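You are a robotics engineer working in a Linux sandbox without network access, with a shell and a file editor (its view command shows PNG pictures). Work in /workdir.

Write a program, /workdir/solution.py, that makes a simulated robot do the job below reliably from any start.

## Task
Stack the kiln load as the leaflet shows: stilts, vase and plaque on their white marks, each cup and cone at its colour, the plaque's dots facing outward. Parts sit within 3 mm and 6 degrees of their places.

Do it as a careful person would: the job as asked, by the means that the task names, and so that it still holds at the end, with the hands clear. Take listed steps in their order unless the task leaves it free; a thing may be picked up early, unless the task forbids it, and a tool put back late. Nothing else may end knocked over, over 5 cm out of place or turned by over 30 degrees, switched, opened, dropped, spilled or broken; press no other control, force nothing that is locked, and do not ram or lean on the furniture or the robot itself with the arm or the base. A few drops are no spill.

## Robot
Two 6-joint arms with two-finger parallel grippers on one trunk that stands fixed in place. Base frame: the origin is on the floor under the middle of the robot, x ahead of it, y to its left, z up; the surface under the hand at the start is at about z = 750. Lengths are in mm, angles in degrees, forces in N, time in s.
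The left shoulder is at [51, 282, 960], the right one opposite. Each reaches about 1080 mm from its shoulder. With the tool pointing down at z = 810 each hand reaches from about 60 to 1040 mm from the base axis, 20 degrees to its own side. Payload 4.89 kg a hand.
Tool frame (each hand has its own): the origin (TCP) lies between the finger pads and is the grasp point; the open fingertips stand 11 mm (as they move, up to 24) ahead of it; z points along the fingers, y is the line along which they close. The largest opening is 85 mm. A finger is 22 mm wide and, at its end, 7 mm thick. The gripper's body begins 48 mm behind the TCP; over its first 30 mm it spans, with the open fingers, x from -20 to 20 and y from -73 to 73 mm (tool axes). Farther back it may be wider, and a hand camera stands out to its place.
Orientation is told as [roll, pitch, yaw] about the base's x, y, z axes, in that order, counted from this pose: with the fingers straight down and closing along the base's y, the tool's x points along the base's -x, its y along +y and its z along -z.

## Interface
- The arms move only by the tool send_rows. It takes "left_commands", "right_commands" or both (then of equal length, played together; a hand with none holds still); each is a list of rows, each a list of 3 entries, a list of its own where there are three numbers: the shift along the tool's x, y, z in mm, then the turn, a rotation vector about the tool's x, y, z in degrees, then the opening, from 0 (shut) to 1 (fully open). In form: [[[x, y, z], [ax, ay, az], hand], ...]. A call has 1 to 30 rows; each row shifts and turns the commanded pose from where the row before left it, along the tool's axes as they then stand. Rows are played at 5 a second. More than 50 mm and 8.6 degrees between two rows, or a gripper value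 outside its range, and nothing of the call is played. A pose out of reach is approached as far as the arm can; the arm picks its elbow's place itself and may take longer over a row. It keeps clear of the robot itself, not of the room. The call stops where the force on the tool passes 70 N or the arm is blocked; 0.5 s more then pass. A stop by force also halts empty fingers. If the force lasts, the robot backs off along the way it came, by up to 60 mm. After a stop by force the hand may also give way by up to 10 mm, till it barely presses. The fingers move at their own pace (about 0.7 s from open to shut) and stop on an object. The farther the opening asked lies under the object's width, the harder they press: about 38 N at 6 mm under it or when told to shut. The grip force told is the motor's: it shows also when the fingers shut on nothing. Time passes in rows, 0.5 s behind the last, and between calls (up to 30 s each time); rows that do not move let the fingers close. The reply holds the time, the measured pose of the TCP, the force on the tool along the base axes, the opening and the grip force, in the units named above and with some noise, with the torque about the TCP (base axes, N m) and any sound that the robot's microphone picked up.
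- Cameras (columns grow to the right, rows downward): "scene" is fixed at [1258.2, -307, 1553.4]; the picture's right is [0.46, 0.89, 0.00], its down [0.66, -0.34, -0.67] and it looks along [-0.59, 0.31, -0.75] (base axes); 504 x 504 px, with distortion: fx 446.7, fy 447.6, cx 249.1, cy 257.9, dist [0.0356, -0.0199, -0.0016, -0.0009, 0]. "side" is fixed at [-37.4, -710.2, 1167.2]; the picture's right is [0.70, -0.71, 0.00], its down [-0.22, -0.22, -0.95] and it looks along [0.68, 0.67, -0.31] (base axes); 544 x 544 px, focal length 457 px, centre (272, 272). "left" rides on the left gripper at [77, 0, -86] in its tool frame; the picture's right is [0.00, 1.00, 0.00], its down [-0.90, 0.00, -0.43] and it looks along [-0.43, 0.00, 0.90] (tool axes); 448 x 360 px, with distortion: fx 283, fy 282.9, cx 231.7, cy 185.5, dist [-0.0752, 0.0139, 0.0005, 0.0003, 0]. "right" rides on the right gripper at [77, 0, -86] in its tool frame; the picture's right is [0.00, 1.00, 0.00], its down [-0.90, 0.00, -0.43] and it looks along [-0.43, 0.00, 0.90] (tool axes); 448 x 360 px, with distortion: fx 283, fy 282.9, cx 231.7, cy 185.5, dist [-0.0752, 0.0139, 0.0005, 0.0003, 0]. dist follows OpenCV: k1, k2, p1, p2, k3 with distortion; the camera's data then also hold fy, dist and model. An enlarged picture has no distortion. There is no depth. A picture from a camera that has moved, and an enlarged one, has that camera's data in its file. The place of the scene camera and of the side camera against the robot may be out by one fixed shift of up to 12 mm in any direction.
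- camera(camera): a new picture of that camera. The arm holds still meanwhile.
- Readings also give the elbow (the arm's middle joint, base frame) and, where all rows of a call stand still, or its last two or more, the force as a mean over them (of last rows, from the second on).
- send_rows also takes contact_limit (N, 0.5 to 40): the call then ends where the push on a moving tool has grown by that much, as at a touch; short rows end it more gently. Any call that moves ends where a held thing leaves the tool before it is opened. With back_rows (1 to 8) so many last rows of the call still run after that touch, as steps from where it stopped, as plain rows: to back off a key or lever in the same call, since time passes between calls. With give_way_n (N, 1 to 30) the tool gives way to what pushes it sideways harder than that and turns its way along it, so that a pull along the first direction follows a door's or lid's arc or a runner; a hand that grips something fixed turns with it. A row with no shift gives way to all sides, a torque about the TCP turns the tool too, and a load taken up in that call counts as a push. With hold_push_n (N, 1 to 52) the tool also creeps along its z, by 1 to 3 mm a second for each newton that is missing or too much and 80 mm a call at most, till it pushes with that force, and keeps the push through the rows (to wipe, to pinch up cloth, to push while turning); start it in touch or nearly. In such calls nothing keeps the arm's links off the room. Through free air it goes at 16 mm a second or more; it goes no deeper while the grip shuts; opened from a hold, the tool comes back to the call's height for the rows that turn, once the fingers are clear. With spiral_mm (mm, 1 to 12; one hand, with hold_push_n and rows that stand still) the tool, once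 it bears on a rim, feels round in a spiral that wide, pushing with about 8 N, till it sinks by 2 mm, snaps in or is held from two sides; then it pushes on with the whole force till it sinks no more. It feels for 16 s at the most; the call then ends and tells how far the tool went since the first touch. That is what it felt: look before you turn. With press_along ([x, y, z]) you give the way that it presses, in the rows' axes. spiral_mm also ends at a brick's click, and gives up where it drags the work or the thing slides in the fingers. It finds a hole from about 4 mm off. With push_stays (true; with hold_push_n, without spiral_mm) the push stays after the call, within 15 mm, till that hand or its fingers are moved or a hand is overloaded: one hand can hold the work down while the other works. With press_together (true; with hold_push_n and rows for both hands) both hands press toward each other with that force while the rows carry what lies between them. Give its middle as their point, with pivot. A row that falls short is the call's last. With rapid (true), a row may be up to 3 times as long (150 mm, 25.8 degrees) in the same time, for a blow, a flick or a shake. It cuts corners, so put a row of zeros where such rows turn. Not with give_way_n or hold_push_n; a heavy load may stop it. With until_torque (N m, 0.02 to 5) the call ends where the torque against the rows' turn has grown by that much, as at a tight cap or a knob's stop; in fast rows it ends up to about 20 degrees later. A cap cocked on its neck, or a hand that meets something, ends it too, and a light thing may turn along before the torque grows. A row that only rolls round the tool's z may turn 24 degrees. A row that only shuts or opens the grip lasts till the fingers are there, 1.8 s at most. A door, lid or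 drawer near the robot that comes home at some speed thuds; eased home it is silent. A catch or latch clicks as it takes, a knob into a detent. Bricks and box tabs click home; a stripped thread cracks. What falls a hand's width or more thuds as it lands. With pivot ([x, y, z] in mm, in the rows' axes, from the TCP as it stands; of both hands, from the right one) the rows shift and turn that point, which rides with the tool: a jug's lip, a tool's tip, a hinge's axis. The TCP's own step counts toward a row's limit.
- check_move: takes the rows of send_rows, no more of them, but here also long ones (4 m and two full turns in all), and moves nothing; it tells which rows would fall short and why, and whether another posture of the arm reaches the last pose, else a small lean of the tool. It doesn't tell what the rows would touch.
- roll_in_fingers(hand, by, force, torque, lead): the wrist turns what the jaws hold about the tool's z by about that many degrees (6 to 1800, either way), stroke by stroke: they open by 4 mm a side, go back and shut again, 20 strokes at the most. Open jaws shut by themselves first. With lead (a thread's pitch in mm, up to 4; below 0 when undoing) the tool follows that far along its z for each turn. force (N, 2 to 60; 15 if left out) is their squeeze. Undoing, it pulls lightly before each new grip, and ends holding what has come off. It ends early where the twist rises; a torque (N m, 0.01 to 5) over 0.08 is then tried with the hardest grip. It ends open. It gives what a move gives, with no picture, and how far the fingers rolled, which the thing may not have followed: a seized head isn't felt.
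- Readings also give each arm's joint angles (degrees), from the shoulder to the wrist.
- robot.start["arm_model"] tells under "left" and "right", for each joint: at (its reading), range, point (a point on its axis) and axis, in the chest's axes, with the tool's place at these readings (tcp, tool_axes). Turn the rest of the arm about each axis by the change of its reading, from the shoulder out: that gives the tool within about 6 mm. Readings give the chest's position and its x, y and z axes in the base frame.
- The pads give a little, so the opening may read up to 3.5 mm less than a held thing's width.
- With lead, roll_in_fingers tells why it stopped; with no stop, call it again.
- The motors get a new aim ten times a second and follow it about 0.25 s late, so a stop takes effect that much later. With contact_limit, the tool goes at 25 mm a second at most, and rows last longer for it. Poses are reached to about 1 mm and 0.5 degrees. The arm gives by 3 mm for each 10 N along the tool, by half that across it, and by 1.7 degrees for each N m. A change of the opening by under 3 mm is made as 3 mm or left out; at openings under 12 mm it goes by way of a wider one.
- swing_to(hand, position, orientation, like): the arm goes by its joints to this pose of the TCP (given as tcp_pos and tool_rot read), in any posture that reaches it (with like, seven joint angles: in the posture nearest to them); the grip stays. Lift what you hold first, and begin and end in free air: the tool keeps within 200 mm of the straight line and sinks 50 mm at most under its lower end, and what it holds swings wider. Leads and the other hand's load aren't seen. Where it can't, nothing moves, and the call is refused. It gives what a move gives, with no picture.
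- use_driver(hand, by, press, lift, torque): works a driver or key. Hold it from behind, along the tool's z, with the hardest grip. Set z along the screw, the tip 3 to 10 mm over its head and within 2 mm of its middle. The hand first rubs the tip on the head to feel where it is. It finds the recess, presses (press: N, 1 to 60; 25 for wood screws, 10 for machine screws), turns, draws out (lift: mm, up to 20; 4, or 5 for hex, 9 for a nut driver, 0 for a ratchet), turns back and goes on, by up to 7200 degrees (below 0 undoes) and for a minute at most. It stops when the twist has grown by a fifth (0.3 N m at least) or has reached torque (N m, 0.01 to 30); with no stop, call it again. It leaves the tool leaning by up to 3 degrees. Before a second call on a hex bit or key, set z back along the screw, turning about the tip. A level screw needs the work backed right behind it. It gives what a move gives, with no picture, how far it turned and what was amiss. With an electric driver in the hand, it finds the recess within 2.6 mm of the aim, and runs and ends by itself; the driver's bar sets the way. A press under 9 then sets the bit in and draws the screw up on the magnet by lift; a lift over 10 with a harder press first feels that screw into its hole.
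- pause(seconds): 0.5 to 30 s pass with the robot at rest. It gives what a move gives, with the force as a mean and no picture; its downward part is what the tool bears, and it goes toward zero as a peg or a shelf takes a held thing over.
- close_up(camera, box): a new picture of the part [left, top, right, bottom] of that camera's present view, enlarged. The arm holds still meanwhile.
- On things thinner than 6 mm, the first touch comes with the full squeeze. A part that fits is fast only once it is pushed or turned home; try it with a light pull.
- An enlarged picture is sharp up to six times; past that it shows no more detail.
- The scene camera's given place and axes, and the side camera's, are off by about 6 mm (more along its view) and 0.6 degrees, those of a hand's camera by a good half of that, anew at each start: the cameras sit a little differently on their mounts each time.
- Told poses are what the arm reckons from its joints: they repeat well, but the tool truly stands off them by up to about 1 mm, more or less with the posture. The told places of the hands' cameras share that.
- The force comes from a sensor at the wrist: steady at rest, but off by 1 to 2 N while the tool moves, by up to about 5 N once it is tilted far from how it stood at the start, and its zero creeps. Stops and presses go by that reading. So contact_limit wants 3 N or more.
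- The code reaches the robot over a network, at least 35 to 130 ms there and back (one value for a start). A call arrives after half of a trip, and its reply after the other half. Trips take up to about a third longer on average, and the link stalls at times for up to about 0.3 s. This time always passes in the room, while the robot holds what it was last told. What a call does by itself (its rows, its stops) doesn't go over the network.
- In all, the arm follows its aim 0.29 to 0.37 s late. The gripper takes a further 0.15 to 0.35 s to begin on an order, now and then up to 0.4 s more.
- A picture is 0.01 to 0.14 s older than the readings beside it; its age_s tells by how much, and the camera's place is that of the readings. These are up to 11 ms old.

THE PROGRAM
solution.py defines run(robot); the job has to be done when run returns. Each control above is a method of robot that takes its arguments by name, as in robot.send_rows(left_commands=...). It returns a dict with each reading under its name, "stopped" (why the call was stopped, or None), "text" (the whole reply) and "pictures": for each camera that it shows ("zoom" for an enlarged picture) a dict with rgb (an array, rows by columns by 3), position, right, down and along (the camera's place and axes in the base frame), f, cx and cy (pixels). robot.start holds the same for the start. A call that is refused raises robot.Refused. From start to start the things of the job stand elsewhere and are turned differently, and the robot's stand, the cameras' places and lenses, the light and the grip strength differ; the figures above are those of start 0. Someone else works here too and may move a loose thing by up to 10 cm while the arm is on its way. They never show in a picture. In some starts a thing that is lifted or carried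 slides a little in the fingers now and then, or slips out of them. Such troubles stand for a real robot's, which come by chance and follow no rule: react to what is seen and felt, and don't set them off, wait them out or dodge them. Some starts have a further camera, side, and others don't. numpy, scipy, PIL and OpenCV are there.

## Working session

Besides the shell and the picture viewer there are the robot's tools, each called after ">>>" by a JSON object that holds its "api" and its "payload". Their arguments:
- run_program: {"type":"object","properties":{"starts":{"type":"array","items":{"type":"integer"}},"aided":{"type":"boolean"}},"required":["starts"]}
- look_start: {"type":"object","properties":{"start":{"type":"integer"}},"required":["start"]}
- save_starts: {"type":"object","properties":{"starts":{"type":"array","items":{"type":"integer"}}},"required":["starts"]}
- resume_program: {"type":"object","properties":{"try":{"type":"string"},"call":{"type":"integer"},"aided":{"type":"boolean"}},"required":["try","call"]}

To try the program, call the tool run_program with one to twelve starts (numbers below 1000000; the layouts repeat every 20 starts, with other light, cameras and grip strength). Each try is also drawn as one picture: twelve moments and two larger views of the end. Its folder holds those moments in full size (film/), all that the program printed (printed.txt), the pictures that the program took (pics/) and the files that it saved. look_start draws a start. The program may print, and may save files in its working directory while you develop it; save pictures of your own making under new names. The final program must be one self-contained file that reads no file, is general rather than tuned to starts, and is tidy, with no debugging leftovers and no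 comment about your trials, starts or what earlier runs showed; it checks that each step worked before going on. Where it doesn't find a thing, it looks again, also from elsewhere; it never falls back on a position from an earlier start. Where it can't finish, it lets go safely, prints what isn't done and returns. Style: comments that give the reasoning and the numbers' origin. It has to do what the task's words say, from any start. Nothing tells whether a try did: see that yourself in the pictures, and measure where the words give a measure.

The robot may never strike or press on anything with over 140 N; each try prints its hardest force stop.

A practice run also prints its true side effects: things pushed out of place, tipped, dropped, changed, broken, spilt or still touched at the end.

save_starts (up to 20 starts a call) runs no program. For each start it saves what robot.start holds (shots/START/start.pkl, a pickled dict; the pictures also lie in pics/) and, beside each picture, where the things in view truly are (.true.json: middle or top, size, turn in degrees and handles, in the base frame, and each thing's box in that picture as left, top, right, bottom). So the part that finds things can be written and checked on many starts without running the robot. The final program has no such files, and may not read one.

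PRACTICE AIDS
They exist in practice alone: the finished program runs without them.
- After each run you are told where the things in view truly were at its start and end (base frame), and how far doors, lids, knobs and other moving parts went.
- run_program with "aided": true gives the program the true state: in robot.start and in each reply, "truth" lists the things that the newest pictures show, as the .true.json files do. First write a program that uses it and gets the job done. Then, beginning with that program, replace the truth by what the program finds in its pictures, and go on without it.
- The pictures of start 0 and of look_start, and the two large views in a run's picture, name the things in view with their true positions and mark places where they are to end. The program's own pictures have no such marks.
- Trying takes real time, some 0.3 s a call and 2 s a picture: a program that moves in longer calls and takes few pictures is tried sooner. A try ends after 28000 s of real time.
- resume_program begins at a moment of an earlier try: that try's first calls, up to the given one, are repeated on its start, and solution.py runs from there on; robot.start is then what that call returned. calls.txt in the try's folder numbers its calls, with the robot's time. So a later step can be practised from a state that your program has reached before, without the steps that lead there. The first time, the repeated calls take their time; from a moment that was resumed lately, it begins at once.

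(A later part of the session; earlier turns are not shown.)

>>> {"api": "run_program", "payload": {"starts": [108,111,113,114,115,116,117,118,119,120,121,122], "aided": true}}

```text
start 108: the program ran to its end; ended at 818 s after 434 calls; force stops 0; side effects: none; picture: runs/028_start108/film.png
truly, at the start (base frame, mm): tall kiln prop middle [551.0, 257.0, 801.0], turned 143.0 degrees; tall kiln prop middle [475.0, -58.0, 801.0], turned -68.0 degrees; tall kiln prop middle [871.0, 55.0, 801.0], turned 29.0 degrees; short kiln prop middle [878.0, -74.0, 793.0], turned 102.0 degrees; short kiln prop middle [582.0, -193.0, 793.0], turned -10.0 degrees; short kiln prop middle [549.0, -330.0, 793.0], turned -39.0 degrees; kiln stilt middle [646.0, 149.0, 759.0], turned 80.0 degrees; unfired pink cup middle [504.0, 359.0, 773.0], turned -176.0 degrees; kiln stilt middle [702.0, 271.0, 759.0], turned 109.0 degrees; unfired blue cup middle [767.0, 400.0, 773.0], turned 105.0 degrees; kiln shelf middle [826.0, 223.0, 776.0], turned -95.0 degrees; kiln cover middle [823.0, -238.0, 776.0], turned -87.0 degrees; unfired green vase middle [722.0, -423.0, 776.0], turned 22.0 degrees; cone plaque middle [703.0, -204.0, 758.0], turned -92.0 degrees; yellow witness cone middle [719.0, -322.0, 777.0], turned 135.0 degrees; pink witness cone middle [657.0, -165.0, 777.0], turned -11.0 degrees
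truly, at the end (base frame, mm): tall kiln prop middle [651.0, 80.0, 820.0], turned 128.0 degrees; tall kiln prop middle [650.0, -80.0, 820.0], turned -68.0 degrees; tall kiln prop middle [753.0, 0.0, 820.0], turned 27.0 degrees; short kiln prop middle [752.0, 0.0, 907.0], turned 117.0 degrees; short kiln prop middle [650.0, 80.0, 907.0], turned 31.0 degrees; short kiln prop middle [650.0, -80.0, 907.0], turned 6.0 degrees; kiln stilt middle [700.0, 43.0, 779.0], turned 30.0 degrees; unfired pink cup middle [700.0, 43.0, 811.0], turned 168.0 degrees; kiln stilt middle [700.0, -43.0, 779.0], turned 30.0 degrees; unfired blue cup middle [700.0, -43.0, 811.0], turned 95.0 degrees; kiln shelf middle [701.0, 0.0, 859.0], turned -90.0 degrees; kiln cover middle [700.0, 0.0, 938.0], turned -90.0 degrees; unfired green vase middle [733.0, 68.0, 890.0], turned 67.0 degrees; cone plaque middle [656.0, 0.0, 872.0], turned -90.0 degrees; yellow witness cone middle [652.0, 27.0, 897.0], turned 150.0 degrees; pink witness cone middle [653.0, 2.0, 897.0], turned 30.0 degrees
placed 17

start 111: the program ran to its end; ended at 739 s after 402 calls; force stops 0; side effects: none; picture: runs/028_start111/film.png
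truly, at the start (base frame, mm): tall kiln prop middle [633.0, 35.0, 801.0], turned 103.0 degrees; tall kiln prop middle [529.0, 71.0, 801.0], turned 123.0 degrees; tall kiln prop middle [892.0, 17.0, 801.0], turned -22.0 degrees; short kiln prop middle [589.0, 107.0, 793.0], turned 36.0 degrees; short kiln prop middle [573.0, -63.0, 793.0], turned -58.0 degrees; short kiln prop middle [652.0, -376.0, 793.0], turned 80.0 degrees; kiln stilt middle [754.0, 168.0, 759.0], turned 84.0 degrees; unfired pink cup middle [568.0, 365.0, 773.0], turned -108.0 degrees; kiln stilt middle [663.0, 221.0, 759.0], turned 117.0 degrees; unfired blue cup middle [763.0, 329.0, 773.0], turned 25.0 degrees; kiln shelf middle [883.0, 218.0, 776.0], turned -90.0 degrees; kiln cover middle [860.0, -263.0, 776.0], turned -103.0 degrees; unfired green vase middle [570.0, -278.0, 776.0], turned 161.0 degrees; cone plaque middle [596.0, -144.0, 758.0], turned -61.0 degrees; yellow witness cone middle [846.0, -434.0, 777.0], turned 22.0 degrees; pink witness cone middle [692.0, -195.0, 777.0], turned 82.0 degrees
truly, at the end (base frame, mm): tall kiln prop middle [701.0, 80.0, 820.0], turned 103.0 degrees; tall kiln prop middle [701.0, -80.0, 820.0], turned 112.0 degrees; tall kiln prop middle [802.0, 0.0, 820.0], turned -24.0 degrees; short kiln prop middle [700.0, 80.0, 907.0], turned 6.0 degrees; short kiln prop middle [802.0, 0.0, 907.0], turned -45.0 degrees; short kiln prop middle [700.0, -80.0, 907.0], turned 123.0 degrees; kiln stilt middle [750.0, 42.0, 779.0], turned 30.0 degrees; unfired pink cup middle [749.0, 44.0, 811.0], turned -123.0 degrees; kiln stilt middle [750.0, -43.0, 779.0], turned 150.0 degrees; unfired blue cup middle [750.0, -43.0, 811.0], turned -5.0 degrees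; kiln shelf middle [750.0, 0.0, 859.0], turned -90.0 degrees; kiln cover middle [749.0, 0.0, 938.0], turned -90.0 degrees; unfired green vase middle [782.0, 67.0, 890.0], turned -173.0 degrees; cone plaque middle [704.0, 0.0, 872.0], turned -90.0 degrees; yellow witness cone middle [700.0, 31.0, 897.0], turned 30.0 degrees; pink witness cone middle [700.0, -3.0, 897.0], turned 151.0 degrees
placed 17

start 113: the program ran to its end; ended at 759 s after 427 calls; force stops 0; side effects: none; picture: runs/028_start113/film.png
truly, at the start (base frame, mm): tall kiln prop middle [434.0, -57.0, 801.0], turned 151.0 degrees; tall kiln prop middle [484.0, 64.0, 801.0], turned 104.0 degrees; tall kiln prop middle [530.0, -89.0, 801.0], turned -171.0 degrees; short kiln prop middle [640.0, -440.0, 793.0], turned 10.0 degrees; short kiln prop middle [511.0, 8.0, 793.0], turned 65.0 degrees; short kiln prop middle [577.0, -290.0, 793.0], turned 171.0 degrees; kiln stilt middle [628.0, 157.0, 759.0], turned -10.0 degrees; unfired pink cup middle [538.0, 179.0, 773.0], turned 11.0 degrees; kiln stilt middle [610.0, 244.0, 759.0], turned 10.0 degrees; unfired blue cup middle [679.0, 391.0, 773.0], turned 103.0 degrees; kiln shelf middle [769.0, 235.0, 776.0], turned -83.0 degrees; kiln cover middle [779.0, -238.0, 776.0], turned -94.0 degrees; unfired green vase middle [416.0, -246.0, 776.0], turned 54.0 degrees; cone plaque middle [549.0, -223.0, 758.0], turned -25.0 degrees; yellow witness cone middle [820.0, -400.0, 777.0], turned -29.0 degrees; pink witness cone middle [658.0, -255.0, 777.0], turned 70.0 degrees
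truly, at the end (base frame, mm): tall kiln prop middle [601.0, -80.0, 820.0], turned 137.0 degrees; tall kiln prop middle [601.0, 80.0, 820.0], turned 105.0 degrees; tall kiln prop middle [702.0, 0.0, 820.0], turned -141.0 degrees; short kiln prop middle [600.0, -80.0, 907.0], turned 70.0 degrees; short kiln prop middle [702.0, 0.0, 907.0], turned 65.0 degrees; short kiln prop middle [601.0, 80.0, 907.0], turned -129.0 degrees; kiln stilt middle [650.0, 43.0, 779.0], turned 30.0 degrees; unfired pink cup middle [650.0, 42.0, 811.0], turned 11.0 degrees; kiln stilt middle [650.0, -43.0, 779.0], turned 30.0 degrees; unfired blue cup middle [650.0, -43.0, 811.0], turned 74.0 degrees; kiln shelf middle [651.0, 0.0, 859.0], turned -90.0 degrees; kiln cover middle [650.0, 0.0, 938.0], turned -90.0 degrees; unfired green vase middle [683.0, 68.0, 890.0], turned 83.0 degrees; cone plaque middle [605.0, 0.0, 872.0], turned -90.0 degrees; yellow witness cone middle [602.0, 32.0, 897.0], turned 29.0 degrees; pink witness cone middle [601.0, -3.0, 897.0], turned 150.0 degrees
placed 17

start 114: the program ran to its end; ended at 754 s after 399 calls; force stops 0; side effects: none; picture: runs/028_start114/film.png
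truly, at the start (base frame, mm): tall kiln prop middle [907.0, 82.0, 801.0], turned -10.0 degrees; tall kiln prop middle [617.0, 48.0, 801.0], turned -42.0 degrees; tall kiln prop middle [627.0, 270.0, 801.0], turned -179.0 degrees; short kiln prop middle [589.0, -27.0, 793.0], turned -68.0 degrees; short kiln prop middle [688.0, -477.0, 793.0], turned -114.0 degrees; short kiln prop middle [904.0, -432.0, 793.0], turned -153.0 degrees; kiln stilt middle [753.0, 151.0, 759.0], turned 54.0 degrees; unfired pink cup middle [602.0, 427.0, 773.0], turned -119.0 degrees; kiln stilt middle [696.0, 251.0, 759.0], turned 36.0 degrees; unfired blue cup middle [828.0, 402.0, 773.0], turned 8.0 degrees; kiln shelf middle [926.0, 249.0, 776.0], turned -91.0 degrees; kiln cover middle [907.0, -241.0, 776.0], turned -91.0 degrees; unfired green vase middle [635.0, -412.0, 776.0], turned 26.0 degrees; cone plaque middle [673.0, -203.0, 758.0], turned 94.0 degrees; yellow witness cone middle [883.0, -387.0, 777.0], turned 124.0 degrees; pink witness cone middle [676.0, -285.0, 777.0], turned 134.0 degrees
truly, at the end (base frame, mm): tall kiln prop middle [852.0, 0.0, 820.0], turned 5.0 degrees; tall kiln prop middle [751.0, 80.0, 820.0], turned -42.0 degrees; tall kiln prop middle [751.0, -80.0, 820.0], turned -164.0 degrees; short kiln prop middle [852.0, 0.0, 907.0], turned -68.0 degrees; short kiln prop middle [751.0, -80.0, 907.0], turned -54.0 degrees; short kiln prop middle [750.0, 80.0, 907.0], turned -93.0 degrees; kiln stilt middle [800.0, 42.0, 779.0], turned 30.0 degrees; unfired pink cup middle [800.0, 42.0, 811.0], turned -164.0 degrees; kiln stilt middle [800.0, -43.0, 779.0], turned 30.0 degrees; unfired blue cup middle [801.0, -43.0, 811.0], turned -7.0 degrees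; kiln shelf middle [800.0, 0.0, 859.0], turned -90.0 degrees; kiln cover middle [800.0, 1.0, 938.0], turned -90.0 degrees; unfired green vase middle [833.0, 68.0, 890.0], turned 72.0 degrees; cone plaque middle [754.0, 0.0, 872.0], turned -90.0 degrees; yellow witness cone middle [751.0, 29.0, 897.0], turned 151.0 degrees; pink witness cone middle [755.0, 0.0, 897.0], turned -89.0 degrees
placed 17

start 115: the program ran to its end; ended at 1055 s after 552 calls; force stops 0; side effects: none; picture: runs/028_start115/film.png
truly, at the start (base frame, mm): tall kiln prop middle [813.0, -65.0, 801.0], turned -104.0 degrees; tall kiln prop middle [433.0, 195.0, 801.0], turned -38.0 degrees; tall kiln prop middle [572.0, 108.0, 801.0], turned -37.0 degrees; short kiln prop middle [650.0, -144.0, 793.0], turned 111.0 degrees; short kiln prop middle [597.0, -121.0, 793.0], turned -177.0 degrees; short kiln prop middle [543.0, 171.0, 793.0], turned -119.0 degrees; kiln stilt middle [684.0, 163.0, 759.0], turned 152.0 degrees; unfired pink cup middle [419.0, 392.0, 773.0], turned -40.0 degrees; kiln stilt middle [668.0, 263.0, 759.0], turned 64.0 degrees; unfired blue cup middle [582.0, 281.0, 773.0], turned -129.0 degrees; kiln shelf middle [807.0, 242.0, 776.0], turned -87.0 degrees; kiln cover middle [810.0, -226.0, 776.0], turned -87.0 degrees; unfired green vase middle [487.0, -293.0, 776.0], turned 132.0 degrees; cone plaque middle [542.0, -179.0, 758.0], turned -178.0 degrees; yellow witness cone middle [787.0, -421.0, 777.0], turned -10.0 degrees; pink witness cone middle [632.0, -295.0, 777.0], turned 58.0 degrees
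truly, at the end (base frame, mm): tall kiln prop middle [752.0, 0.0, 820.0], turned -119.0 degrees; tall kiln prop middle [650.0, -81.0, 820.0], turned -8.0 degrees; tall kiln prop middle [650.0, 79.0, 820.0], turned -37.0 degrees; short kiln prop middle [752.0, 0.0, 907.0], turned -8.0 degrees; short kiln prop middle [651.0, -80.0, 907.0], turned -147.0 degrees; short kiln prop middle [650.0, 79.0, 907.0], turned -99.0 degrees; kiln stilt middle [700.0, 42.0, 779.0], turned 150.0 degrees; unfired pink cup middle [700.0, 43.0, 811.0], turned -68.0 degrees; kiln stilt middle [700.0, -42.0, 779.0], turned 30.0 degrees; unfired blue cup middle [700.0, -43.0, 811.0], turned -159.0 degrees; kiln shelf middle [701.0, 0.0, 859.0], turned -90.0 degrees; kiln cover middle [701.0, 0.0, 938.0], turned -90.0 degrees; unfired green vase middle [733.0, 68.0, 890.0], turned -101.0 degrees; cone plaque middle [655.0, -2.0, 872.0], turned -89.0 degrees; yellow witness cone middle [655.0, 29.0, 897.0], turned -88.0 degrees; pink witness cone middle [652.0, -4.0, 897.0], turned 151.0 degrees
placed 17

start 116: the program ran to its end; ended at 2161 s after 1212 calls; force stops 0; side effects: none; picture: runs/028_start116/film.png
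truly, at the start (base frame, mm): tall kiln prop middle [667.0, 359.0, 801.0], turned 86.0 degrees; tall kiln prop middle [608.0, 160.0, 801.0], turned 13.0 degrees; tall kiln prop middle [828.0, 312.0, 801.0], turned -119.0 degrees; short kiln prop middle [550.0, -72.0, 793.0], turned 83.0 degrees; short kiln prop middle [941.0, -48.0, 793.0], turned -125.0 degrees; short kiln prop middle [627.0, -25.0, 793.0], turned -115.0 degrees; kiln stilt middle [824.0, 140.0, 759.0], turned 90.0 degrees; unfired pink cup middle [604.0, 430.0, 773.0], turned -136.0 degrees; kiln stilt middle [732.0, 165.0, 759.0], turned 120.0 degrees; unfired blue cup middle [724.0, 345.0, 773.0], turned 179.0 degrees; kiln shelf middle [936.0, 258.0, 776.0], turned -91.0 degrees; kiln cover middle [905.0, -235.0, 776.0], turned -90.0 degrees; unfired green vase middle [637.0, -413.0, 776.0], turned 93.0 degrees; cone plaque middle [683.0, -173.0, 758.0], turned -56.0 degrees; yellow witness cone middle [803.0, -336.0, 777.0], turned -111.0 degrees; pink witness cone middle [787.0, -194.0, 781.0], turned -94.0 degrees
truly, at the end (base frame, mm): tall kiln prop middle [751.0, -80.0, 820.0], turned 79.0 degrees; tall kiln prop middle [852.0, 0.0, 820.0], turned 13.0 degrees; tall kiln prop middle [750.0, 80.0, 820.0], turned -134.0 degrees; short kiln prop middle [550.0, -72.0, 793.0], turned 83.0 degrees; short kiln prop middle [941.0, -48.0, 793.0], turned -125.0 degrees; short kiln prop middle [627.0, -25.0, 793.0], turned -115.0 degrees; kiln stilt middle [800.0, 43.0, 779.0], turned 30.0 degrees; unfired pink cup middle [800.0, 43.0, 811.0], turned -126.0 degrees; kiln stilt middle [800.0, -43.0, 779.0], turned 150.0 degrees; unfired blue cup middle [800.0, -43.0, 811.0], turned 150.0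 degrees; kiln shelf middle [800.0, 0.0, 859.0], turned -90.0 degrees; kiln cover middle [905.0, -235.0, 776.0], turned -90.0 degrees; unfired green vase middle [831.0, 68.0, 890.0], turned 138.0 degrees; cone plaque middle [754.0, 0.0, 872.0], turned 90.0 degrees; yellow witness cone middle [803.0, -336.0, 777.0], turned -111.0 degrees; pink witness cone middle [787.0, -194.0, 781.0], turned -94.0 degrees
placed 10

start 117: the program ran to its end; ended at 835 s after 449 calls; force stops 0; side effects: none; picture: runs/028_start117/film.png
truly, at the start (base frame, mm): tall kiln prop middle [568.0, -82.0, 801.0], turned -80.0 degrees; tall kiln prop middle [564.0, 20.0, 801.0], turned 49.0 degrees; tall kiln prop middle [554.0, 294.0, 801.0], turned -18.0 degrees; short kiln prop middle [469.0, 84.0, 793.0], turned -93.0 degrees; short kiln prop middle [511.0, -116.0, 793.0], turned -29.0 degrees; short kiln prop middle [601.0, -446.0, 793.0], turned -157.0 degrees; kiln stilt middle [574.0, 155.0, 759.0], turned -62.0 degrees; unfired pink cup middle [547.0, 429.0, 773.0], turned 33.0 degrees; kiln stilt middle [628.0, 286.0, 759.0], turned -164.0 degrees; unfired blue cup middle [651.0, 411.0, 773.0], turned 161.0 degrees; kiln shelf middle [807.0, 238.0, 776.0], turned -86.0 degrees; kiln cover middle [816.0, -242.0, 776.0], turned -92.0 degrees; unfired green vase middle [564.0, -305.0, 776.0], turned -120.0 degrees; cone plaque middle [604.0, -176.0, 758.0], turned 90.0 degrees; yellow witness cone middle [792.0, -374.0, 777.0], turned -79.0 degrees; pink witness cone middle [518.0, -206.0, 777.0], turned -89.0 degrees
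truly, at the end (base frame, mm): tall kiln prop middle [650.0, 80.0, 820.0], turned -65.0 degrees; tall kiln prop middle [753.0, 0.0, 820.0], turned 64.0 degrees; tall kiln prop middle [650.0, -80.0, 820.0], turned -3.0 degrees; short kiln prop middle [651.0, 80.0, 907.0], turned -70.0 degrees; short kiln prop middle [753.0, 0.0, 907.0], turned -14.0 degrees; short kiln prop middle [651.0, -81.0, 907.0], turned -97.0 degrees; kiln stilt middle [700.0, 43.0, 779.0], turned -90.0 degrees; unfired pink cup middle [701.0, 43.0, 811.0], turned -12.0 degrees; kiln stilt middle [700.0, -43.0, 779.0], turned 150.0 degrees; unfired blue cup middle [701.0, -43.0, 811.0], turned 161.0 degrees; kiln shelf middle [701.0, 0.0, 859.0], turned -90.0 degrees; kiln cover middle [701.0, 0.0, 938.0], turned -90.0 degrees; unfired green vase middle [733.0, 68.0, 890.0], turned -75.0 degrees; cone plaque middle [655.0, -1.0, 872.0], turned -90.0 degrees; yellow witness cone middle [651.0, 31.0, 897.0], turned 30.0 degrees; pink witness cone middle [651.0, -3.0, 897.0], turned 150.0 degrees
placed 17

start 118: the program ran to its end; ended at 914 s after 464 calls; force stops 0; side effects: none; picture: runs/028_start118/film.png
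truly, at the start (base frame, mm): tall kiln prop middle [851.0, 371.0, 801.0], turned -153.0 degrees; tall kiln prop middle [605.0, -126.0, 801.0], turned -33.0 degrees; tall kiln prop middle [590.0, 142.0, 801.0], turned 32.0 degrees; short kiln prop middle [600.0, -49.0, 793.0], turned 36.0 degrees; short kiln prop middle [593.0, 26.0, 793.0], turned 14.0 degrees; short kiln prop middle [721.0, -465.0, 793.0], turned -1.0 degrees; kiln stilt middle [708.0, 171.0, 759.0], turned 157.0 degrees; unfired pink cup middle [604.0, 313.0, 773.0], turned 140.0 degrees; kiln stilt middle [622.0, 209.0, 759.0], turned 79.0 degrees; unfired blue cup middle [722.0, 365.0, 773.0], turned 107.0 degrees; kiln shelf middle [842.0, 231.0, 776.0], turned -89.0 degrees; kiln cover middle [850.0, -226.0, 776.0], turned -96.0 degrees; unfired green vase middle [655.0, -436.0, 776.0], turned -68.0 degrees; cone plaque middle [635.0, -214.0, 758.0], turned -124.0 degrees; yellow witness cone middle [799.0, -426.0, 777.0], turned 119.0 degrees; pink witness cone middle [730.0, -312.0, 781.0], turned -94.0 degrees
truly, at the end (base frame, mm): tall kiln prop middle [700.0, -79.0, 820.0], turned -139.0 degrees; tall kiln prop middle [802.0, 0.0, 820.0], turned -3.0 degrees; tall kiln prop middle [700.0, 80.0, 820.0], turned 32.0 degrees; short kiln prop middle [802.0, 0.0, 907.0], turned 50.0 degrees; short kiln prop middle [701.0, 80.0, 907.0], turned -101.0 degrees; short kiln prop middle [700.0, -80.0, 907.0], turned 58.0 degrees; kiln stilt middle [750.0, 43.0, 779.0], turned 150.0 degrees; unfired pink cup middle [751.0, 43.0, 811.0], turned 124.0 degrees; kiln stilt middle [749.0, -43.0, 779.0], turned 150.0 degrees; unfired blue cup middle [749.0, -43.0, 811.0], turned 77.0 degrees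; kiln shelf middle [750.0, 0.0, 859.0], turned -90.0 degrees; kiln cover middle [750.0, 0.0, 938.0], turned -90.0 degrees; unfired green vase middle [783.0, 68.0, 890.0], turned 31.0 degrees; cone plaque middle [705.0, 0.0, 872.0], turned -90.0 degrees; yellow witness cone middle [701.0, 28.0, 897.0], turned 149.0 degrees; pink witness cone middle [701.0, -1.0, 897.0], turned 149.0 degrees
placed 17

start 119: the program ran to its end; ended at 745 s after 408 calls; force stops 0; side effects: none; picture: runs/028_start119/film.png
truly, at the start (base frame, mm): tall kiln prop middle [965.0, 74.0, 801.0], turned 104.0 degrees; tall kiln prop middle [685.0, 19.0, 801.0], turned -57.0 degrees; tall kiln prop middle [666.0, 130.0, 801.0], turned -140.0 degrees; short kiln prop middle [534.0, -56.0, 793.0], turned -53.0 degrees; short kiln prop middle [971.0, -59.0, 793.0], turned -33.0 degrees; short kiln prop middle [659.0, -64.0, 793.0], turned 95.0 degrees; kiln stilt middle [739.0, 178.0, 759.0], turned -16.0 degrees; unfired pink cup middle [620.0, 304.0, 773.0], turned 10.0 degrees; kiln stilt middle [697.0, 256.0, 759.0], turned 85.0 degrees; unfired blue cup middle [712.0, 398.0, 773.0], turned -173.0 degrees; kiln shelf middle [899.0, 232.0, 776.0], turned -87.0 degrees; kiln cover middle [917.0, -262.0, 776.0], turned -81.0 degrees; unfired green vase middle [624.0, -399.0, 776.0], turned -139.0 degrees; cone plaque middle [767.0, -175.0, 758.0], turned -71.0 degrees; yellow witness cone middle [720.0, -409.0, 777.0], turned 33.0 degrees; pink witness cone middle [663.0, -233.0, 777.0], turned -118.0 degrees
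truly, at the end (base frame, mm): tall kiln prop middle [853.0, 0.0, 820.0], turned 109.0 degrees; tall kiln prop middle [751.0, 80.0, 820.0], turned -57.0 degrees; tall kiln prop middle [751.0, -80.0, 820.0], turned -155.0 degrees; short kiln prop middle [751.0, -80.0, 907.0], turned -23.0 degrees; short kiln prop middle [852.0, 0.0, 907.0], turned -63.0 degrees; short kiln prop middle [751.0, 80.0, 907.0], turned 79.0 degrees; kiln stilt middle [800.0, 43.0, 779.0], turned 30.0 degrees; unfired pink cup middle [800.0, 44.0, 811.0], turned -5.0 degrees; kiln stilt middle [800.0, -43.0, 779.0], turned 30.0 degrees; unfired blue cup middle [800.0, -43.0, 811.0], turned 157.0 degrees; kiln shelf middle [801.0, 0.0, 859.0], turned -90.0 degrees; kiln cover middle [801.0, -1.0, 938.0], turned -90.0 degrees; unfired green vase middle [832.0, 68.0, 890.0], turned -94.0 degrees; cone plaque middle [755.0, -1.0, 872.0], turned -90.0 degrees; yellow witness cone middle [752.0, 31.0, 897.0], turned 29.0 degrees; pink witness cone middle [752.0, -3.0, 897.0], turned 147.0 degrees
placed 17

start 120: the program ran to its end; ended at 853 s after 444 calls; force stops 0; side effects: none; picture: runs/028_start120/film.png
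truly, at the start (base frame, mm): tall kiln prop middle [533.0, 204.0, 801.0], turned -91.0 degrees; tall kiln prop middle [499.0, -78.0, 801.0], turned -7.0 degrees; tall kiln prop middle [574.0, 331.0, 801.0], turned 33.0 degrees; short kiln prop middle [841.0, 11.0, 793.0], turned 65.0 degrees; short kiln prop middle [518.0, -183.0, 793.0], turned -19.0 degrees; short kiln prop middle [480.0, -22.0, 793.0], turned 107.0 degrees; kiln stilt middle [543.0, 67.0, 759.0], turned 21.0 degrees; unfired pink cup middle [592.0, 403.0, 773.0], turned 108.0 degrees; kiln stilt middle [645.0, 233.0, 759.0], turned 106.0 degrees; unfired blue cup middle [759.0, 401.0, 773.0], turned -38.0 degrees; kiln shelf middle [810.0, 231.0, 776.0], turned -96.0 degrees; kiln cover middle [828.0, -263.0, 776.0], turned -87.0 degrees; unfired green vase middle [486.0, -255.0, 776.0], turned -177.0 degrees; cone plaque middle [652.0, -164.0, 758.0], turned -121.0 degrees; yellow witness cone middle [542.0, -332.0, 777.0], turned -129.0 degrees; pink witness cone middle [685.0, -273.0, 781.0], turned -88.0 degrees
truly, at the end (base frame, mm): tall kiln prop middle [650.0, 79.0, 820.0], turned -106.0 degrees; tall kiln prop middle [752.0, 0.0, 820.0], turned 23.0 degrees; tall kiln prop middle [650.0, -80.0, 820.0], turned 48.0 degrees; short kiln prop middle [752.0, 0.0, 907.0], turned 50.0 degrees; short kiln prop middle [650.0, -80.0, 907.0], turned 10.0 degrees; short kiln prop middle [651.0, 79.0, 907.0], turned 92.0 degrees; kiln stilt middle [700.0, 43.0, 779.0], turned 29.0 degrees; unfired pink cup middle [700.0, 43.0, 811.0], turned 62.0 degrees; kiln stilt middle [700.0, -43.0, 779.0], turned 150.0 degrees; unfired blue cup middle [700.0, -43.0, 811.0], turned -53.0 degrees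; kiln shelf middle [701.0, -1.0, 859.0], turned -90.0 degrees; kiln cover middle [700.0, -1.0, 938.0], turned -90.0 degrees; unfired green vase middle [732.0, 67.0, 890.0], turned -99.0 degrees; cone plaque middle [655.0, 0.0, 872.0], turned -90.0 degrees; yellow witness cone middle [655.0, 30.0, 897.0], turned -90.0 degrees; pink witness cone middle [652.0, 2.0, 897.0], turned 29.0 degrees
placed 17

start 121: the program ran to its end; ended at 767 s after 405 calls; force stops 0; side effects: none; picture: runs/028_start121/film.png
truly, at the start (base frame, mm): tall kiln prop middle [548.0, 297.0, 801.0], turned -35.0 degrees; tall kiln prop middle [524.0, 409.0, 801.0], turned -30.0 degrees; tall kiln prop middle [333.0, 435.0, 801.0], turned -167.0 degrees; short kiln prop middle [470.0, -332.0, 793.0], turned -2.0 degrees; short kiln prop middle [458.0, -97.0, 793.0], turned 42.0 degrees; short kiln prop middle [426.0, 63.0, 793.0], turned -54.0 degrees; kiln stilt middle [669.0, 258.0, 759.0], turned -140.0 degrees; unfired pink cup middle [437.0, 460.0, 773.0], turned 15.0 degrees; kiln stilt middle [491.0, 213.0, 759.0], turned 68.0 degrees; unfired blue cup middle [740.0, 540.0, 773.0], turned -11.0 degrees; kiln shelf middle [773.0, 329.0, 776.0], turned -88.0 degrees; kiln cover middle [740.0, -141.0, 776.0], turned -86.0 degrees; unfired green vase middle [650.0, -370.0, 776.0], turned 71.0 degrees; cone plaque middle [523.0, -73.0, 758.0], turned -71.0 degrees; yellow witness cone middle [726.0, -346.0, 777.0], turned 170.0 degrees; pink witness cone middle [600.0, -166.0, 781.0], turned -74.0 degrees
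truly, at the end (base frame, mm): tall kiln prop middle [702.0, 100.0, 820.0], turned -35.0 degrees; tall kiln prop middle [600.0, 179.0, 820.0], turned -61.0 degrees; tall kiln prop middle [601.0, 20.0, 820.0], turned 178.0 degrees; short kiln prop middle [601.0, 19.0, 907.0], turned 44.0 degrees; short kiln prop middle [600.0, 180.0, 907.0], turned 88.0 degrees; short kiln prop middle [702.0, 100.0, 907.0], turned -39.0 degrees; kiln stilt middle [651.0, 143.0, 779.0], turned -90.0 degrees; unfired pink cup middle [650.0, 143.0, 811.0], turned -15.0 degrees; kiln stilt middle [650.0, 57.0, 779.0], turned 30.0 degrees; unfired blue cup middle [650.0, 57.0, 811.0], turned -42.0 degrees; kiln shelf middle [650.0, 100.0, 859.0], turned -90.0 degrees; kiln cover middle [650.0, 100.0, 938.0], turned -90.0 degrees; unfired green vase middle [682.0, 167.0, 890.0], turned 116.0 degrees; cone plaque middle [605.0, 99.0, 872.0], turned -89.0 degrees; yellow witness cone middle [604.0, 129.0, 897.0], turned -87.0 degrees; pink witness cone middle [605.0, 99.0, 897.0], turned -89.0 degrees
placed 17

start 122: the program ran to its end; ended at 742 s after 401 calls; force stops 0; side effects: none; picture: runs/028_start122/film.png
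truly, at the start (base frame, mm): tall kiln prop middle [569.0, 116.0, 801.0], turned 17.0 degrees; tall kiln prop middle [515.0, -98.0, 801.0], turned -136.0 degrees; tall kiln prop middle [569.0, 171.0, 801.0], turned -147.0 degrees; short kiln prop middle [593.0, -370.0, 793.0], turned 161.0 degrees; short kiln prop middle [536.0, -252.0, 793.0], turned 126.0 degrees; short kiln prop middle [863.0, -406.0, 793.0], turned 68.0 degrees; kiln stilt middle [661.0, 198.0, 759.0], turned -53.0 degrees; unfired pink cup middle [465.0, 290.0, 773.0], turned 157.0 degrees; kiln stilt middle [631.0, 327.0, 759.0], turned -76.0 degrees; unfired blue cup middle [639.0, 411.0, 773.0], turned -180.0 degrees; kiln shelf middle [829.0, 275.0, 776.0], turned -95.0 degrees; kiln cover middle [816.0, -236.0, 776.0], turned -89.0 degrees; unfired green vase middle [497.0, -334.0, 776.0], turned -64.0 degrees; cone plaque middle [650.0, -173.0, 758.0], turned -90.0 degrees; yellow witness cone middle [736.0, -413.0, 777.0], turned -133.0 degrees; pink witness cone middle [584.0, -315.0, 777.0], turned -118.0 degrees
truly, at the end (base frame, mm): tall kiln prop middle [752.0, 0.0, 820.0], turned 77.0 degrees; tall kiln prop middle [651.0, -79.0, 820.0], turned -135.0 degrees; tall kiln prop middle [650.0, 81.0, 820.0], turned -163.0 degrees; short kiln prop middle [651.0, 81.0, 907.0], turned -154.0 degrees; short kiln prop middle [753.0, 0.0, 907.0], turned 140.0 degrees; short kiln prop middle [651.0, -79.0, 907.0], turned 113.0 degrees; kiln stilt middle [700.0, 43.0, 779.0], turned -90.0 degrees; unfired pink cup middle [700.0, 43.0, 811.0], turned 139.0 degrees; kiln stilt middle [700.0, -43.0, 779.0], turned -90.0 degrees; unfired blue cup middle [700.0, -43.0, 811.0], turned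 150.0 degrees; kiln shelf middle [701.0, 1.0, 859.0], turned -90.0 degrees; kiln cover middle [701.0, 0.0, 938.0], turned -90.0 degrees; unfired green vase middle [733.0, 68.0, 890.0], turned -34.0 degrees; cone plaque middle [654.0, 1.0, 872.0], turned -89.0 degrees; yellow witness cone middle [654.0, 30.0, 897.0], turned -90.0 degrees; pink witness cone middle [651.0, 3.0, 897.0], turned 31.0 degrees
placed 17
```

```bash
cd /workdir; python3 tmp/sum.py 028 170 | grep -v "gripped q\|NOTE rival" | cut -c1-200; grep -c "^\[.*\] plaque$" runs/028*/log.txt | tr '\n' ' '
```

```text
== 028_start108 [434 818] cpu 74.506959278 worst pink wit 2.2mm, tall 0deg OK
    | [57 117] NOTE studied tall prop q=0.75 like 0.24 middle [872.1 55. 800.5] lean 0
   stilt | [68 146] in hand q=0.81 rival 0.82 open 47.3 change [-0. -0. 3.8 0. -0.2 3.5]
   green cone | [334 642] inspected plaque q=0.87 off 2.1 spin 0.8 [ 0.5 -2.1]
== 028_start111 [402 739] cpu 62.921790606 worst pink cup 1.4mm, pink wit 1deg OK
   stilt | [78 145] in hand q=0.82 rival 0.82 open 47.5 change [-0. -0.1 -0.1 -0.1 -0.1 -5.6]
   short prop | [369 681] in hand q=0.85 rival 0.86 open 27.1 change [-0. 0. 4. 0. -0. 0.]
   cover | [392 720] in hand q=0.88 rival 0.96 open 22.8 change [ 0. -0.3 4.1 -0.3 -0.7 0.2]
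== 028_start113 [427 758] cpu 66.23004988000001 worst yellow 1.1mm, yellow 1deg OK
   vase | [230 418] in hand q=0.49 rival 0.83 open 40.2 change [-0. 0.2 1.1 -0.3 11.5 -0. ]
== 028_start114 [399 754] cpu 64.35410190799999 worst tall 1.1mm, yellow 1deg OK
== 028_start115 [552 1055] cpu 88.724663374 worst pink wit 2.3mm, yellow 2deg OK
   pink cup | [101 206] measured pink cup q=0.01 moved [ 0.1 -2.2 0. 0. 0. 0. ]
   pink cup | [101 206] TROUBLE Looking again, because the pink cup is not where it was.
   pink cup | [139 273] NOTE studied pink cup q=0.85 like 1.00 middle [338. 333.2 772.6] lean 0
   vase | [271 534] REPLY send_rows stopped in row 8 (right hand): the held thing left the tool; the commanded pose is now the measured one {"right joints allow a turn about the to
   vase | [271 534] TROUBLE Looking again, because the right arm was stopped: stopped in row 8 (right hand): the held thing left the tool; the commanded pose is now the measured on
   vase | [310 600] NOTE studied vase q=0.75 like 0.91 middle [ 489.7 -330. 770.5] lean 88
   vase | [316 616] NOTE sets aside vase to [540. 0. 750.] lean 0
   short prop | [454 874] REPLY send_rows stopped in row 6 (left hand): the held thing left the tool; the commanded pose is now the measured one {"left joints allow a turn about the tool
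   short prop | [454 874] TROUBLE Looking again, because the left arm was stopped: stopped in row 6 (left hand): the held thing left the tool; the commanded pose is now the measured one.
   short prop | [493 940] NOTE studied short prop q=0.84 like 1.00 middle [544.1 179.5 792.7] lean 0
== 028_start116 [1212 2161] cpu 214.783098454 worst yellow 387.5mm, plaque 180deg BAD(7) short:230mm/0 short:152mm/0 short:176mm/0 cover:304mm/0 plaque:0mm/180
   pink cup | [102 195] REPLY send_rows stopped in row 7 (left hand): the held thing left the tool; the commanded pose is now the measured one {"left joints allow a turn about the tool
   pink cup | [102 195] TROUBLE Looking again, because the left arm was stopped: stopped in row 7 (left hand): the held thing left the tool; the commanded pose is now the measured one.
   pink cup | [141 259] NOTE studied pink cup q=0.93 like 0.90 middle [538.2 460. 775.1] lean 91
   pink cup | [142 269] REPLY send_rows stopped in row 7 (left hand): the arm was blocked (forearm on something outside); the commanded pose is now the measured one {"left joints allow
   pink cup | [142 269] TROUBLE Looking again, because the left arm was stopped: stopped in row 7 (left hand): the arm was blocked (forearm on something outside); the commanded pose is
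   pink cup | [143 271] REPLY send_rows stopped in row 7 (left hand): the arm was blocked; the commanded pose is now the measured one {"left joints allow a turn about the tool's z of":
   pink cup | [143 271] TROUBLE Looking again, because the left arm was stopped: stopped in row 7 (left hand): the arm was blocked; the commanded pose is now the measured one.
   pink cup | [181 335] NOTE sets aside pink cup to [451.6 79.9 776.5] lean 90
   pink cup | [187 346] down touched True off [ 0.1 -0.4 -2.2 0. 0.5 0.2] force [-0.3 -2.2 -0.3]
   pink cup | [196 364] NOTE studied pink cup q=0.75 like 0.87 middle [437.3 98.2 774.7] lean 90
   pink cup | [202 382] NOTE sets aside pink cup to [440. 100. 750.] lean 0
   tall prop | [295 547] REPLY send_rows stopped in row 5 (left hand): the held thing left the tool; the commanded pose is now the measured one {"left joints allow a turn about the tool
   tall prop | [295 547] TROUBLE Looking again, because the left arm was stopped: stopped in row 5 (left hand): the held thing left the tool; the commanded pose is now the measured one.
   tall prop | [334 617] NOTE studied tall prop q=0.81 like 0.81 middle [665.8 357.4 800.8] lean 0
   plaque | [409 772] TROUBLE Looking again, because the fingers met something on the way down to the plaque.
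   plaque | [447 841] NOTE studied plaque q=0.87 like 0.89 middle [ 669.2 -231.5 758.3] lean 180
   plaque | [453 861] NOTE sets aside plaque to [533. 35.9 795. ] lean 90
   plaque | [469 900] NOTE studied plaque q=0.88 like 0.95 middle [538.4 39.9 795.1] lean 90
   plaque | [475 918] NOTE sets aside plaque to [540. 40. 750.] lean 0
   plaque | [477 922] in hand q=0.30 rival 0.29 open 30.0 change [ 0.4 -0.3 9.9 -0.1 19.4 1.7]
   plaque | [477 922] TROUBLE Looking again, because the plaque lies askew in the fingers.
   plaque | [518 1000] NOTE studied plaque q=0.91 like 0.93 middle [543.3 37.6 795.2] lean 90
   plaque | [526 1029] NOTE sets aside plaque to [440. -20. 750.] lean 0
   plaque | [528 1035] in hand q=0.49 rival 0.54 open 30.0 change [-0. 0. -1.8 -0.1 -2.1 0. ]
   plaque | [530 1038] in hand q=0.50 rival 0.53 open 30.0 change [-0.6 -0.1 1.2 -0.3 2.3 0.1]
   green cone | [576 1111] down touched True off [-0.1 0.6 10.1 -0. -0.2 0.2] force [-0.6 0.8 2.5]
   green cone | [582 1118] down touched True off [-0.2 0.5 10.1 -0. -0.2 -0.1] force [-0.4 0.9 2.5]
   green cone | [588 1125] down touched True off [ 1.7 -0.3 10.4 -0. -0.2 0.1] force [-0.3 1. 2.7]
   green cone | [594 1132] down touched True off [-0.8 1.1 10.1 0. -0.2 0.1] force [-0.5 0.7 2.6]
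   green cone | [600 1140] down touched True off [-1.4 -0.1 9.4 -0.3 0.3 -0.1] force [-0.2 0.8 2.4]
   green cone | [606 1147] down touched True off [ 0.5 -1.2 8.1 0.1 -0.2 -0. ] force [-0.5 1.1 2.3]
   green cone | [607 1149] TROUBLE Looking again, because the green cone does not go down onto its seat.
   green cone | [649 1228] NOTE studied green cone q=0.94 like 0.99 middle [540.5 44.5 777.1] lean 0
   green cone | [662 1252] down touched True off [-0.4 0.1 9.7 0.1 0.3 -0. ] force [ 0.1 -0.2 0.8]
   green cone | [668 1259] down touched True off [ 0.6 0.4 10. 0.2 -0.2 0. ] force [ 0.5 -0.5 0.5]
   green cone | [674 1266] down touched True off [ 1.1 -0.1 10. -0.3 0.1 0.1] force [0.2 0.1 1. ]
   green cone | [680 1274] down touched True off [-0.5 1.3 10. -0.3 0.1 0.1] force [-0.2 -0.5 0.8]
   green cone | [686 1281] down touched True off [-0.5 0.3 10. -0.3 0.1 -0.4] force [ 0.6 -0.5 0.9]
   green cone | [692 1288] down touched True off [ 0.9 -1.8 10. -0.3 0.2 0.1] force [ 0.2 -0.8 1.1]
   green cone | [693 1290] TROUBLE Looking again, because the green cone does not go down onto its seat.
   green cone | [734 1366] NOTE studied green cone q=0.94 like 0.98 middle [539. 39.8 777.1] lean 0
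   green cone | [747 1389] down touched True off [-0. -0.4 9.8 0.1 0.1 0.1] force [ 0.2 -0.5 1.2]
   green cone | [753 1396] down touched True off [ 0.7 -0. 9.6 0.1 0.3 0.1] force [ 0.6 -0.6 1. ]
   green cone | [759 1404] down touched True off [ 2.3 -0. 9.6 -0.1 -0.2 0.3] force [ 0.1 -0.7 1. ]
   green cone | [765 1411] down touched True off [ 0.5 0.4 9.7 -0.2 0.2 0.2] force [ 0.1 -0.7 1.3]
   green cone | [771 1418] down touched True off [-1.6 -0.5 9.7 0. -0.3 -0.2] force [ 0.3 -0.4 1. ]
   green cone | [777 1425] down touched True off [ 0.7 -1.1 9.7 0. -0.3 0.2] force [ 0.1 -0.8 1.3]
   green cone | [778 1427] TROUBLE Looking again, because the green cone does not go down onto its seat.
   green cone | [819 1502] NOTE studied green cone q=0.97 like 0.99 middle [535.8 38.5 777.3] lean 0
   green cone | [833 1532] down touched True off [-0.1 0.4 10. -0.1 0.1 -0.2] force [-0.5 0.8 1.7]
   green cone | [839 1539] down touched True off [-0.6 0.3 10.2 -0.1 0.1 0.1] force [-0.4 1.1 1.6]
   green cone | [845 1546] down touched True off [ 0.6 0.6 10. -0.1 -0.2 0. ] force [-0.2 1.6 1. ]
   green cone | [851 1553] down touched True off [-1. 1.8 10.2 0.2 0.2 -0.1] force [-0.8 0.9 2.1]
   green cone | [857 1560] down touched True off [-0.8 0.3 10.1 -0.1 -0.4 -0.1] force [-0.8 1.1 1.5]
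   green cone | [863 1568] down touched True off [-0.4 -0.4 10.1 0.2 0.3 -0.1] force [-0.7 1.1 1.6]
   green cone | [864 1569] TROUBLE Looking again, because the green cone does not go down onto its seat.
   green cone | [906 1649] NOTE studied green cone q=0.97 like 0.99 middle [639.3 98.7 777.4] lean 0
   green cone | [920 1679] down touched True off [-0.6 0.1 11.9 -0.1 -0.1 -0.1] force [-0.4 1.1 1.4]
   green cone | [926 1686] down touched True off [ 0.1 0. 11.5 -0.2 0. -0.1] force [-0.5 1.5 1.7]
   green cone | [932 1693] down touched True off [ 0.6 -0. 11.9 0.2 -0.1 -0.2] force [-0.5 1.4 1.6]
   green cone | [938 1700] down touched True off [-0.1 1. 11.7 -0.1 -0. 0.2] force [-0.2 1.4 1. ]
   green cone | [944 1707] down touched True off [-2.1 -0.8 11.8 -0. -0.1 0.2] force [-0.5 0.9 1.6]
   green cone | [950 1714] down touched True off [ 0.2 -1.5 11.6 -0. -0.1 0.2] force [-0.5 1.2 1.4]
   green cone | [951 1716] TROUBLE Looking again, because the green cone does not go down onto its seat.
   green cone | [993 1795] NOTE studied green cone q=0.97 like 0.99 middle [641.4 99.3 777.5] lean 0
   green cone | [1006 1820] down touched True off [-0.5 -0.9 9.7 -0.1 0.3 0.3] force [-0.1 -0.3 1.1]
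   green cone | [1012 1828] down touched True off [-0. 0.6 9.7 0.2 -0.2 0.1] force [-0.2 -0.1 0.5]
   green cone | [1018 1835] down touched True off [ 1. -0.2 9.8 -0.2 0.1 0.1] force [-0.1 -0.6 0. ]
   green cone | [1024 1842] down touched True off [-1.3 1.3 9.8 0.3 0.2 -0.1] force [ 0.2 -0.9 0.2]
   green cone | [1030 1849] down touched True off [-1. 0.6 9.6 0.1 -0.3 0.3] force [ 0.2 -0.4 0.4]
   green cone | [1036 1857] down touched True off [-0.6 -0.7 9.7 -0.1 0.2 -0.1] force [ 0.9 -0.8 0. ]
   green cone | [1037 1858] TROUBLE Looking again, because the green cone does not go down onto its seat.
   green cone | [1077 1930] NOTE studied green cone q=0.97 like 0.99 middle [ 640. -139.5 777.6] lean 0
   green cone | [1090 1954] down touched True off [-0.2 1. 9.4 -0.2 0. 0.3] force [-0.7 1.6 1.7]
   green cone | [1096 1961] down touched True off [ 0.5 0.1 9.6 -0.2 0. 0.1] force [-0.8 1.2 1. ]
   green cone | [1102 1968] down touched True off [ 1.4 0.2 9.6 0.1 0.2 -0. ] force [-1.1 1.5 1.2]
   green cone | [1108 1975] down touched True off [ 0.8 1.9 9.7 -0.2 -0.1 -0.2] force [-0.9 1.5 1.6]
   green cone | [1114 1983] down touched True off [-1.1 0.7 9.5 0.3 -0. 0.4] force [-0.2 1.5 1.2]
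   green cone | [1120 1990] down touched True off [ 0.1 -0.9 9.6 0.1 0.4 -0.2] force [-1. 1.5 1.7]
   green cone | [1121 1992] TROUBLE Looking again, because the green cone does not go down onto its seat.
   green cone | [1163 2073] NOTE studied green cone q=0.93 like 0.98 middle [638.7 102.8 777.3] lean 0
   green cone | [1177 2105] down touched True off [ 0.5 0.3 9.9 0. -0.1 -0. ] force [-0.4 1.4 1.7]
   green cone | [1183 2112] down touched True off [-0.3 -0.2 9.8 0. -0.1 -0. ] force [-0.6 2.2 1.5]
   green cone | [1189 2119] down touched True off [ 1.3 0. 9.9 -0.2 0.3 0.1] force [-0.9 1.6 2. ]
   green cone | [1195 2127] down touched True off [-0.7 1.1 9.8 0.1 -0.3 0.2] force [-0.9 1.4 1.5]
   green cone | [1201 2134] down touched True off [-1.4 0.2 9.9 0.2 0.1 0.2] force [-0.4 1.6 1.3]
   green cone | [1207 2141] down touched True off [-0.3 -0.9 9.8 0. 0.1 0.1] force [-0.7 1.4 1.9]
   green cone | [1208 2143] TROUBLE Looking again, because the green cone does not go down onto its seat.
== 028_start117 [449 835] cpu 71.594727871 worst short 1.4mm, tall 0deg OK
   short prop | [351 659] REPLY send_rows stopped in row 6 (left hand): the held thing left the tool; the commanded pose is now the measured one {"left joints allow a turn about the tool
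   short prop | [351 659] TROUBLE Looking again, because the left arm was stopped: stopped in row 6 (left hand): the held thing left the tool; the commanded pose is now the measured one.
   short prop | [390 725] NOTE studied short prop q=0.85 like 1.00 middle [465.1 93.2 793.1] lean 0
== 028_start118 [464 914] cpu 75.364949568 worst tall 1.1mm, yellow 1deg OK
   stilt | [98 206] inspected stilt q=0.53 off 1.0 spin 0.2 [-1. 0.]
   short prop | [350 696] REPLY send_rows stopped in row 7 (left hand): the held thing left the tool; the commanded pose is now the measured one {"left joints allow a turn about the tool
   short prop | [350 696] TROUBLE Looking again, because the left arm was stopped: stopped in row 7 (left hand): the held thing left the tool; the commanded pose is now the measured one.
   short prop | [389 766] NOTE studied short prop q=0.89 like 0.95 middle [609.3 76.6 763.8] lean 90
   short prop | [395 784] NOTE sets aside short prop to [560. 0. 750.] lean 0
== 028_start119 [408 745] cpu 73.133890905 worst pink wit 1.6mm, pink wit 3deg OK
    | [57 116] NOTE studied tall prop q=0.84 like 0.32 middle [964.8 73.9 800.3] lean 0
== 028_start120 [444 853] cpu 67.113095519 worst shelf 1.5mm, stilt 1deg OK
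   stilt | [63 137] in hand q=0.67 rival 0.70 open 47.2 change [ 0. -0. 3. 0. -0.3 -1.9]
   stilt | [72 150] rests off 0.8 spin 6.8 [-0.4 0.7]
   green cone | [342 660] inspected plaque q=0.90 off 3.1 spin 0.2 [ 2.1 -2.3]
== 028_start121 [405 767] cpu 64.51772435 worst plaque 1.4mm, yellow 3deg OK
   green cone | [328 623] inspected yellow cone q=0.85 off 0.3 spin 3.7 [-0.3 0.2]
== 028_start122 [401 742] cpu 62.96080536 worst tall 1.5mm, plaque 1deg OK
   pink cup | [105 195] in hand q=0.94 rival 0.94 open 48.4 change [-0. 0. 5.6 0.2 -0.4 0. ]
   blue cup | [122 225] in hand q=0.97 rival 0.97 open 48.4 change [-0. -0. 6.8 -0.1 -0. -0. ]
runs/028_start108/log.txt:2 runs/028_start111/log.txt:1 runs/028_start113/log.txt:2 runs/028_start114/log.txt:1 runs/028_start115/log.txt:1 runs/028_start116/log.txt:3 runs/028_start117/log.txt:1 runs/028_start118/log.txt:1 runs/028_start119/log.txt:1 runs/028_start120/log.txt:2 runs/028_start121/log.txt:1 runs/028_start122/log.txt:1 
```

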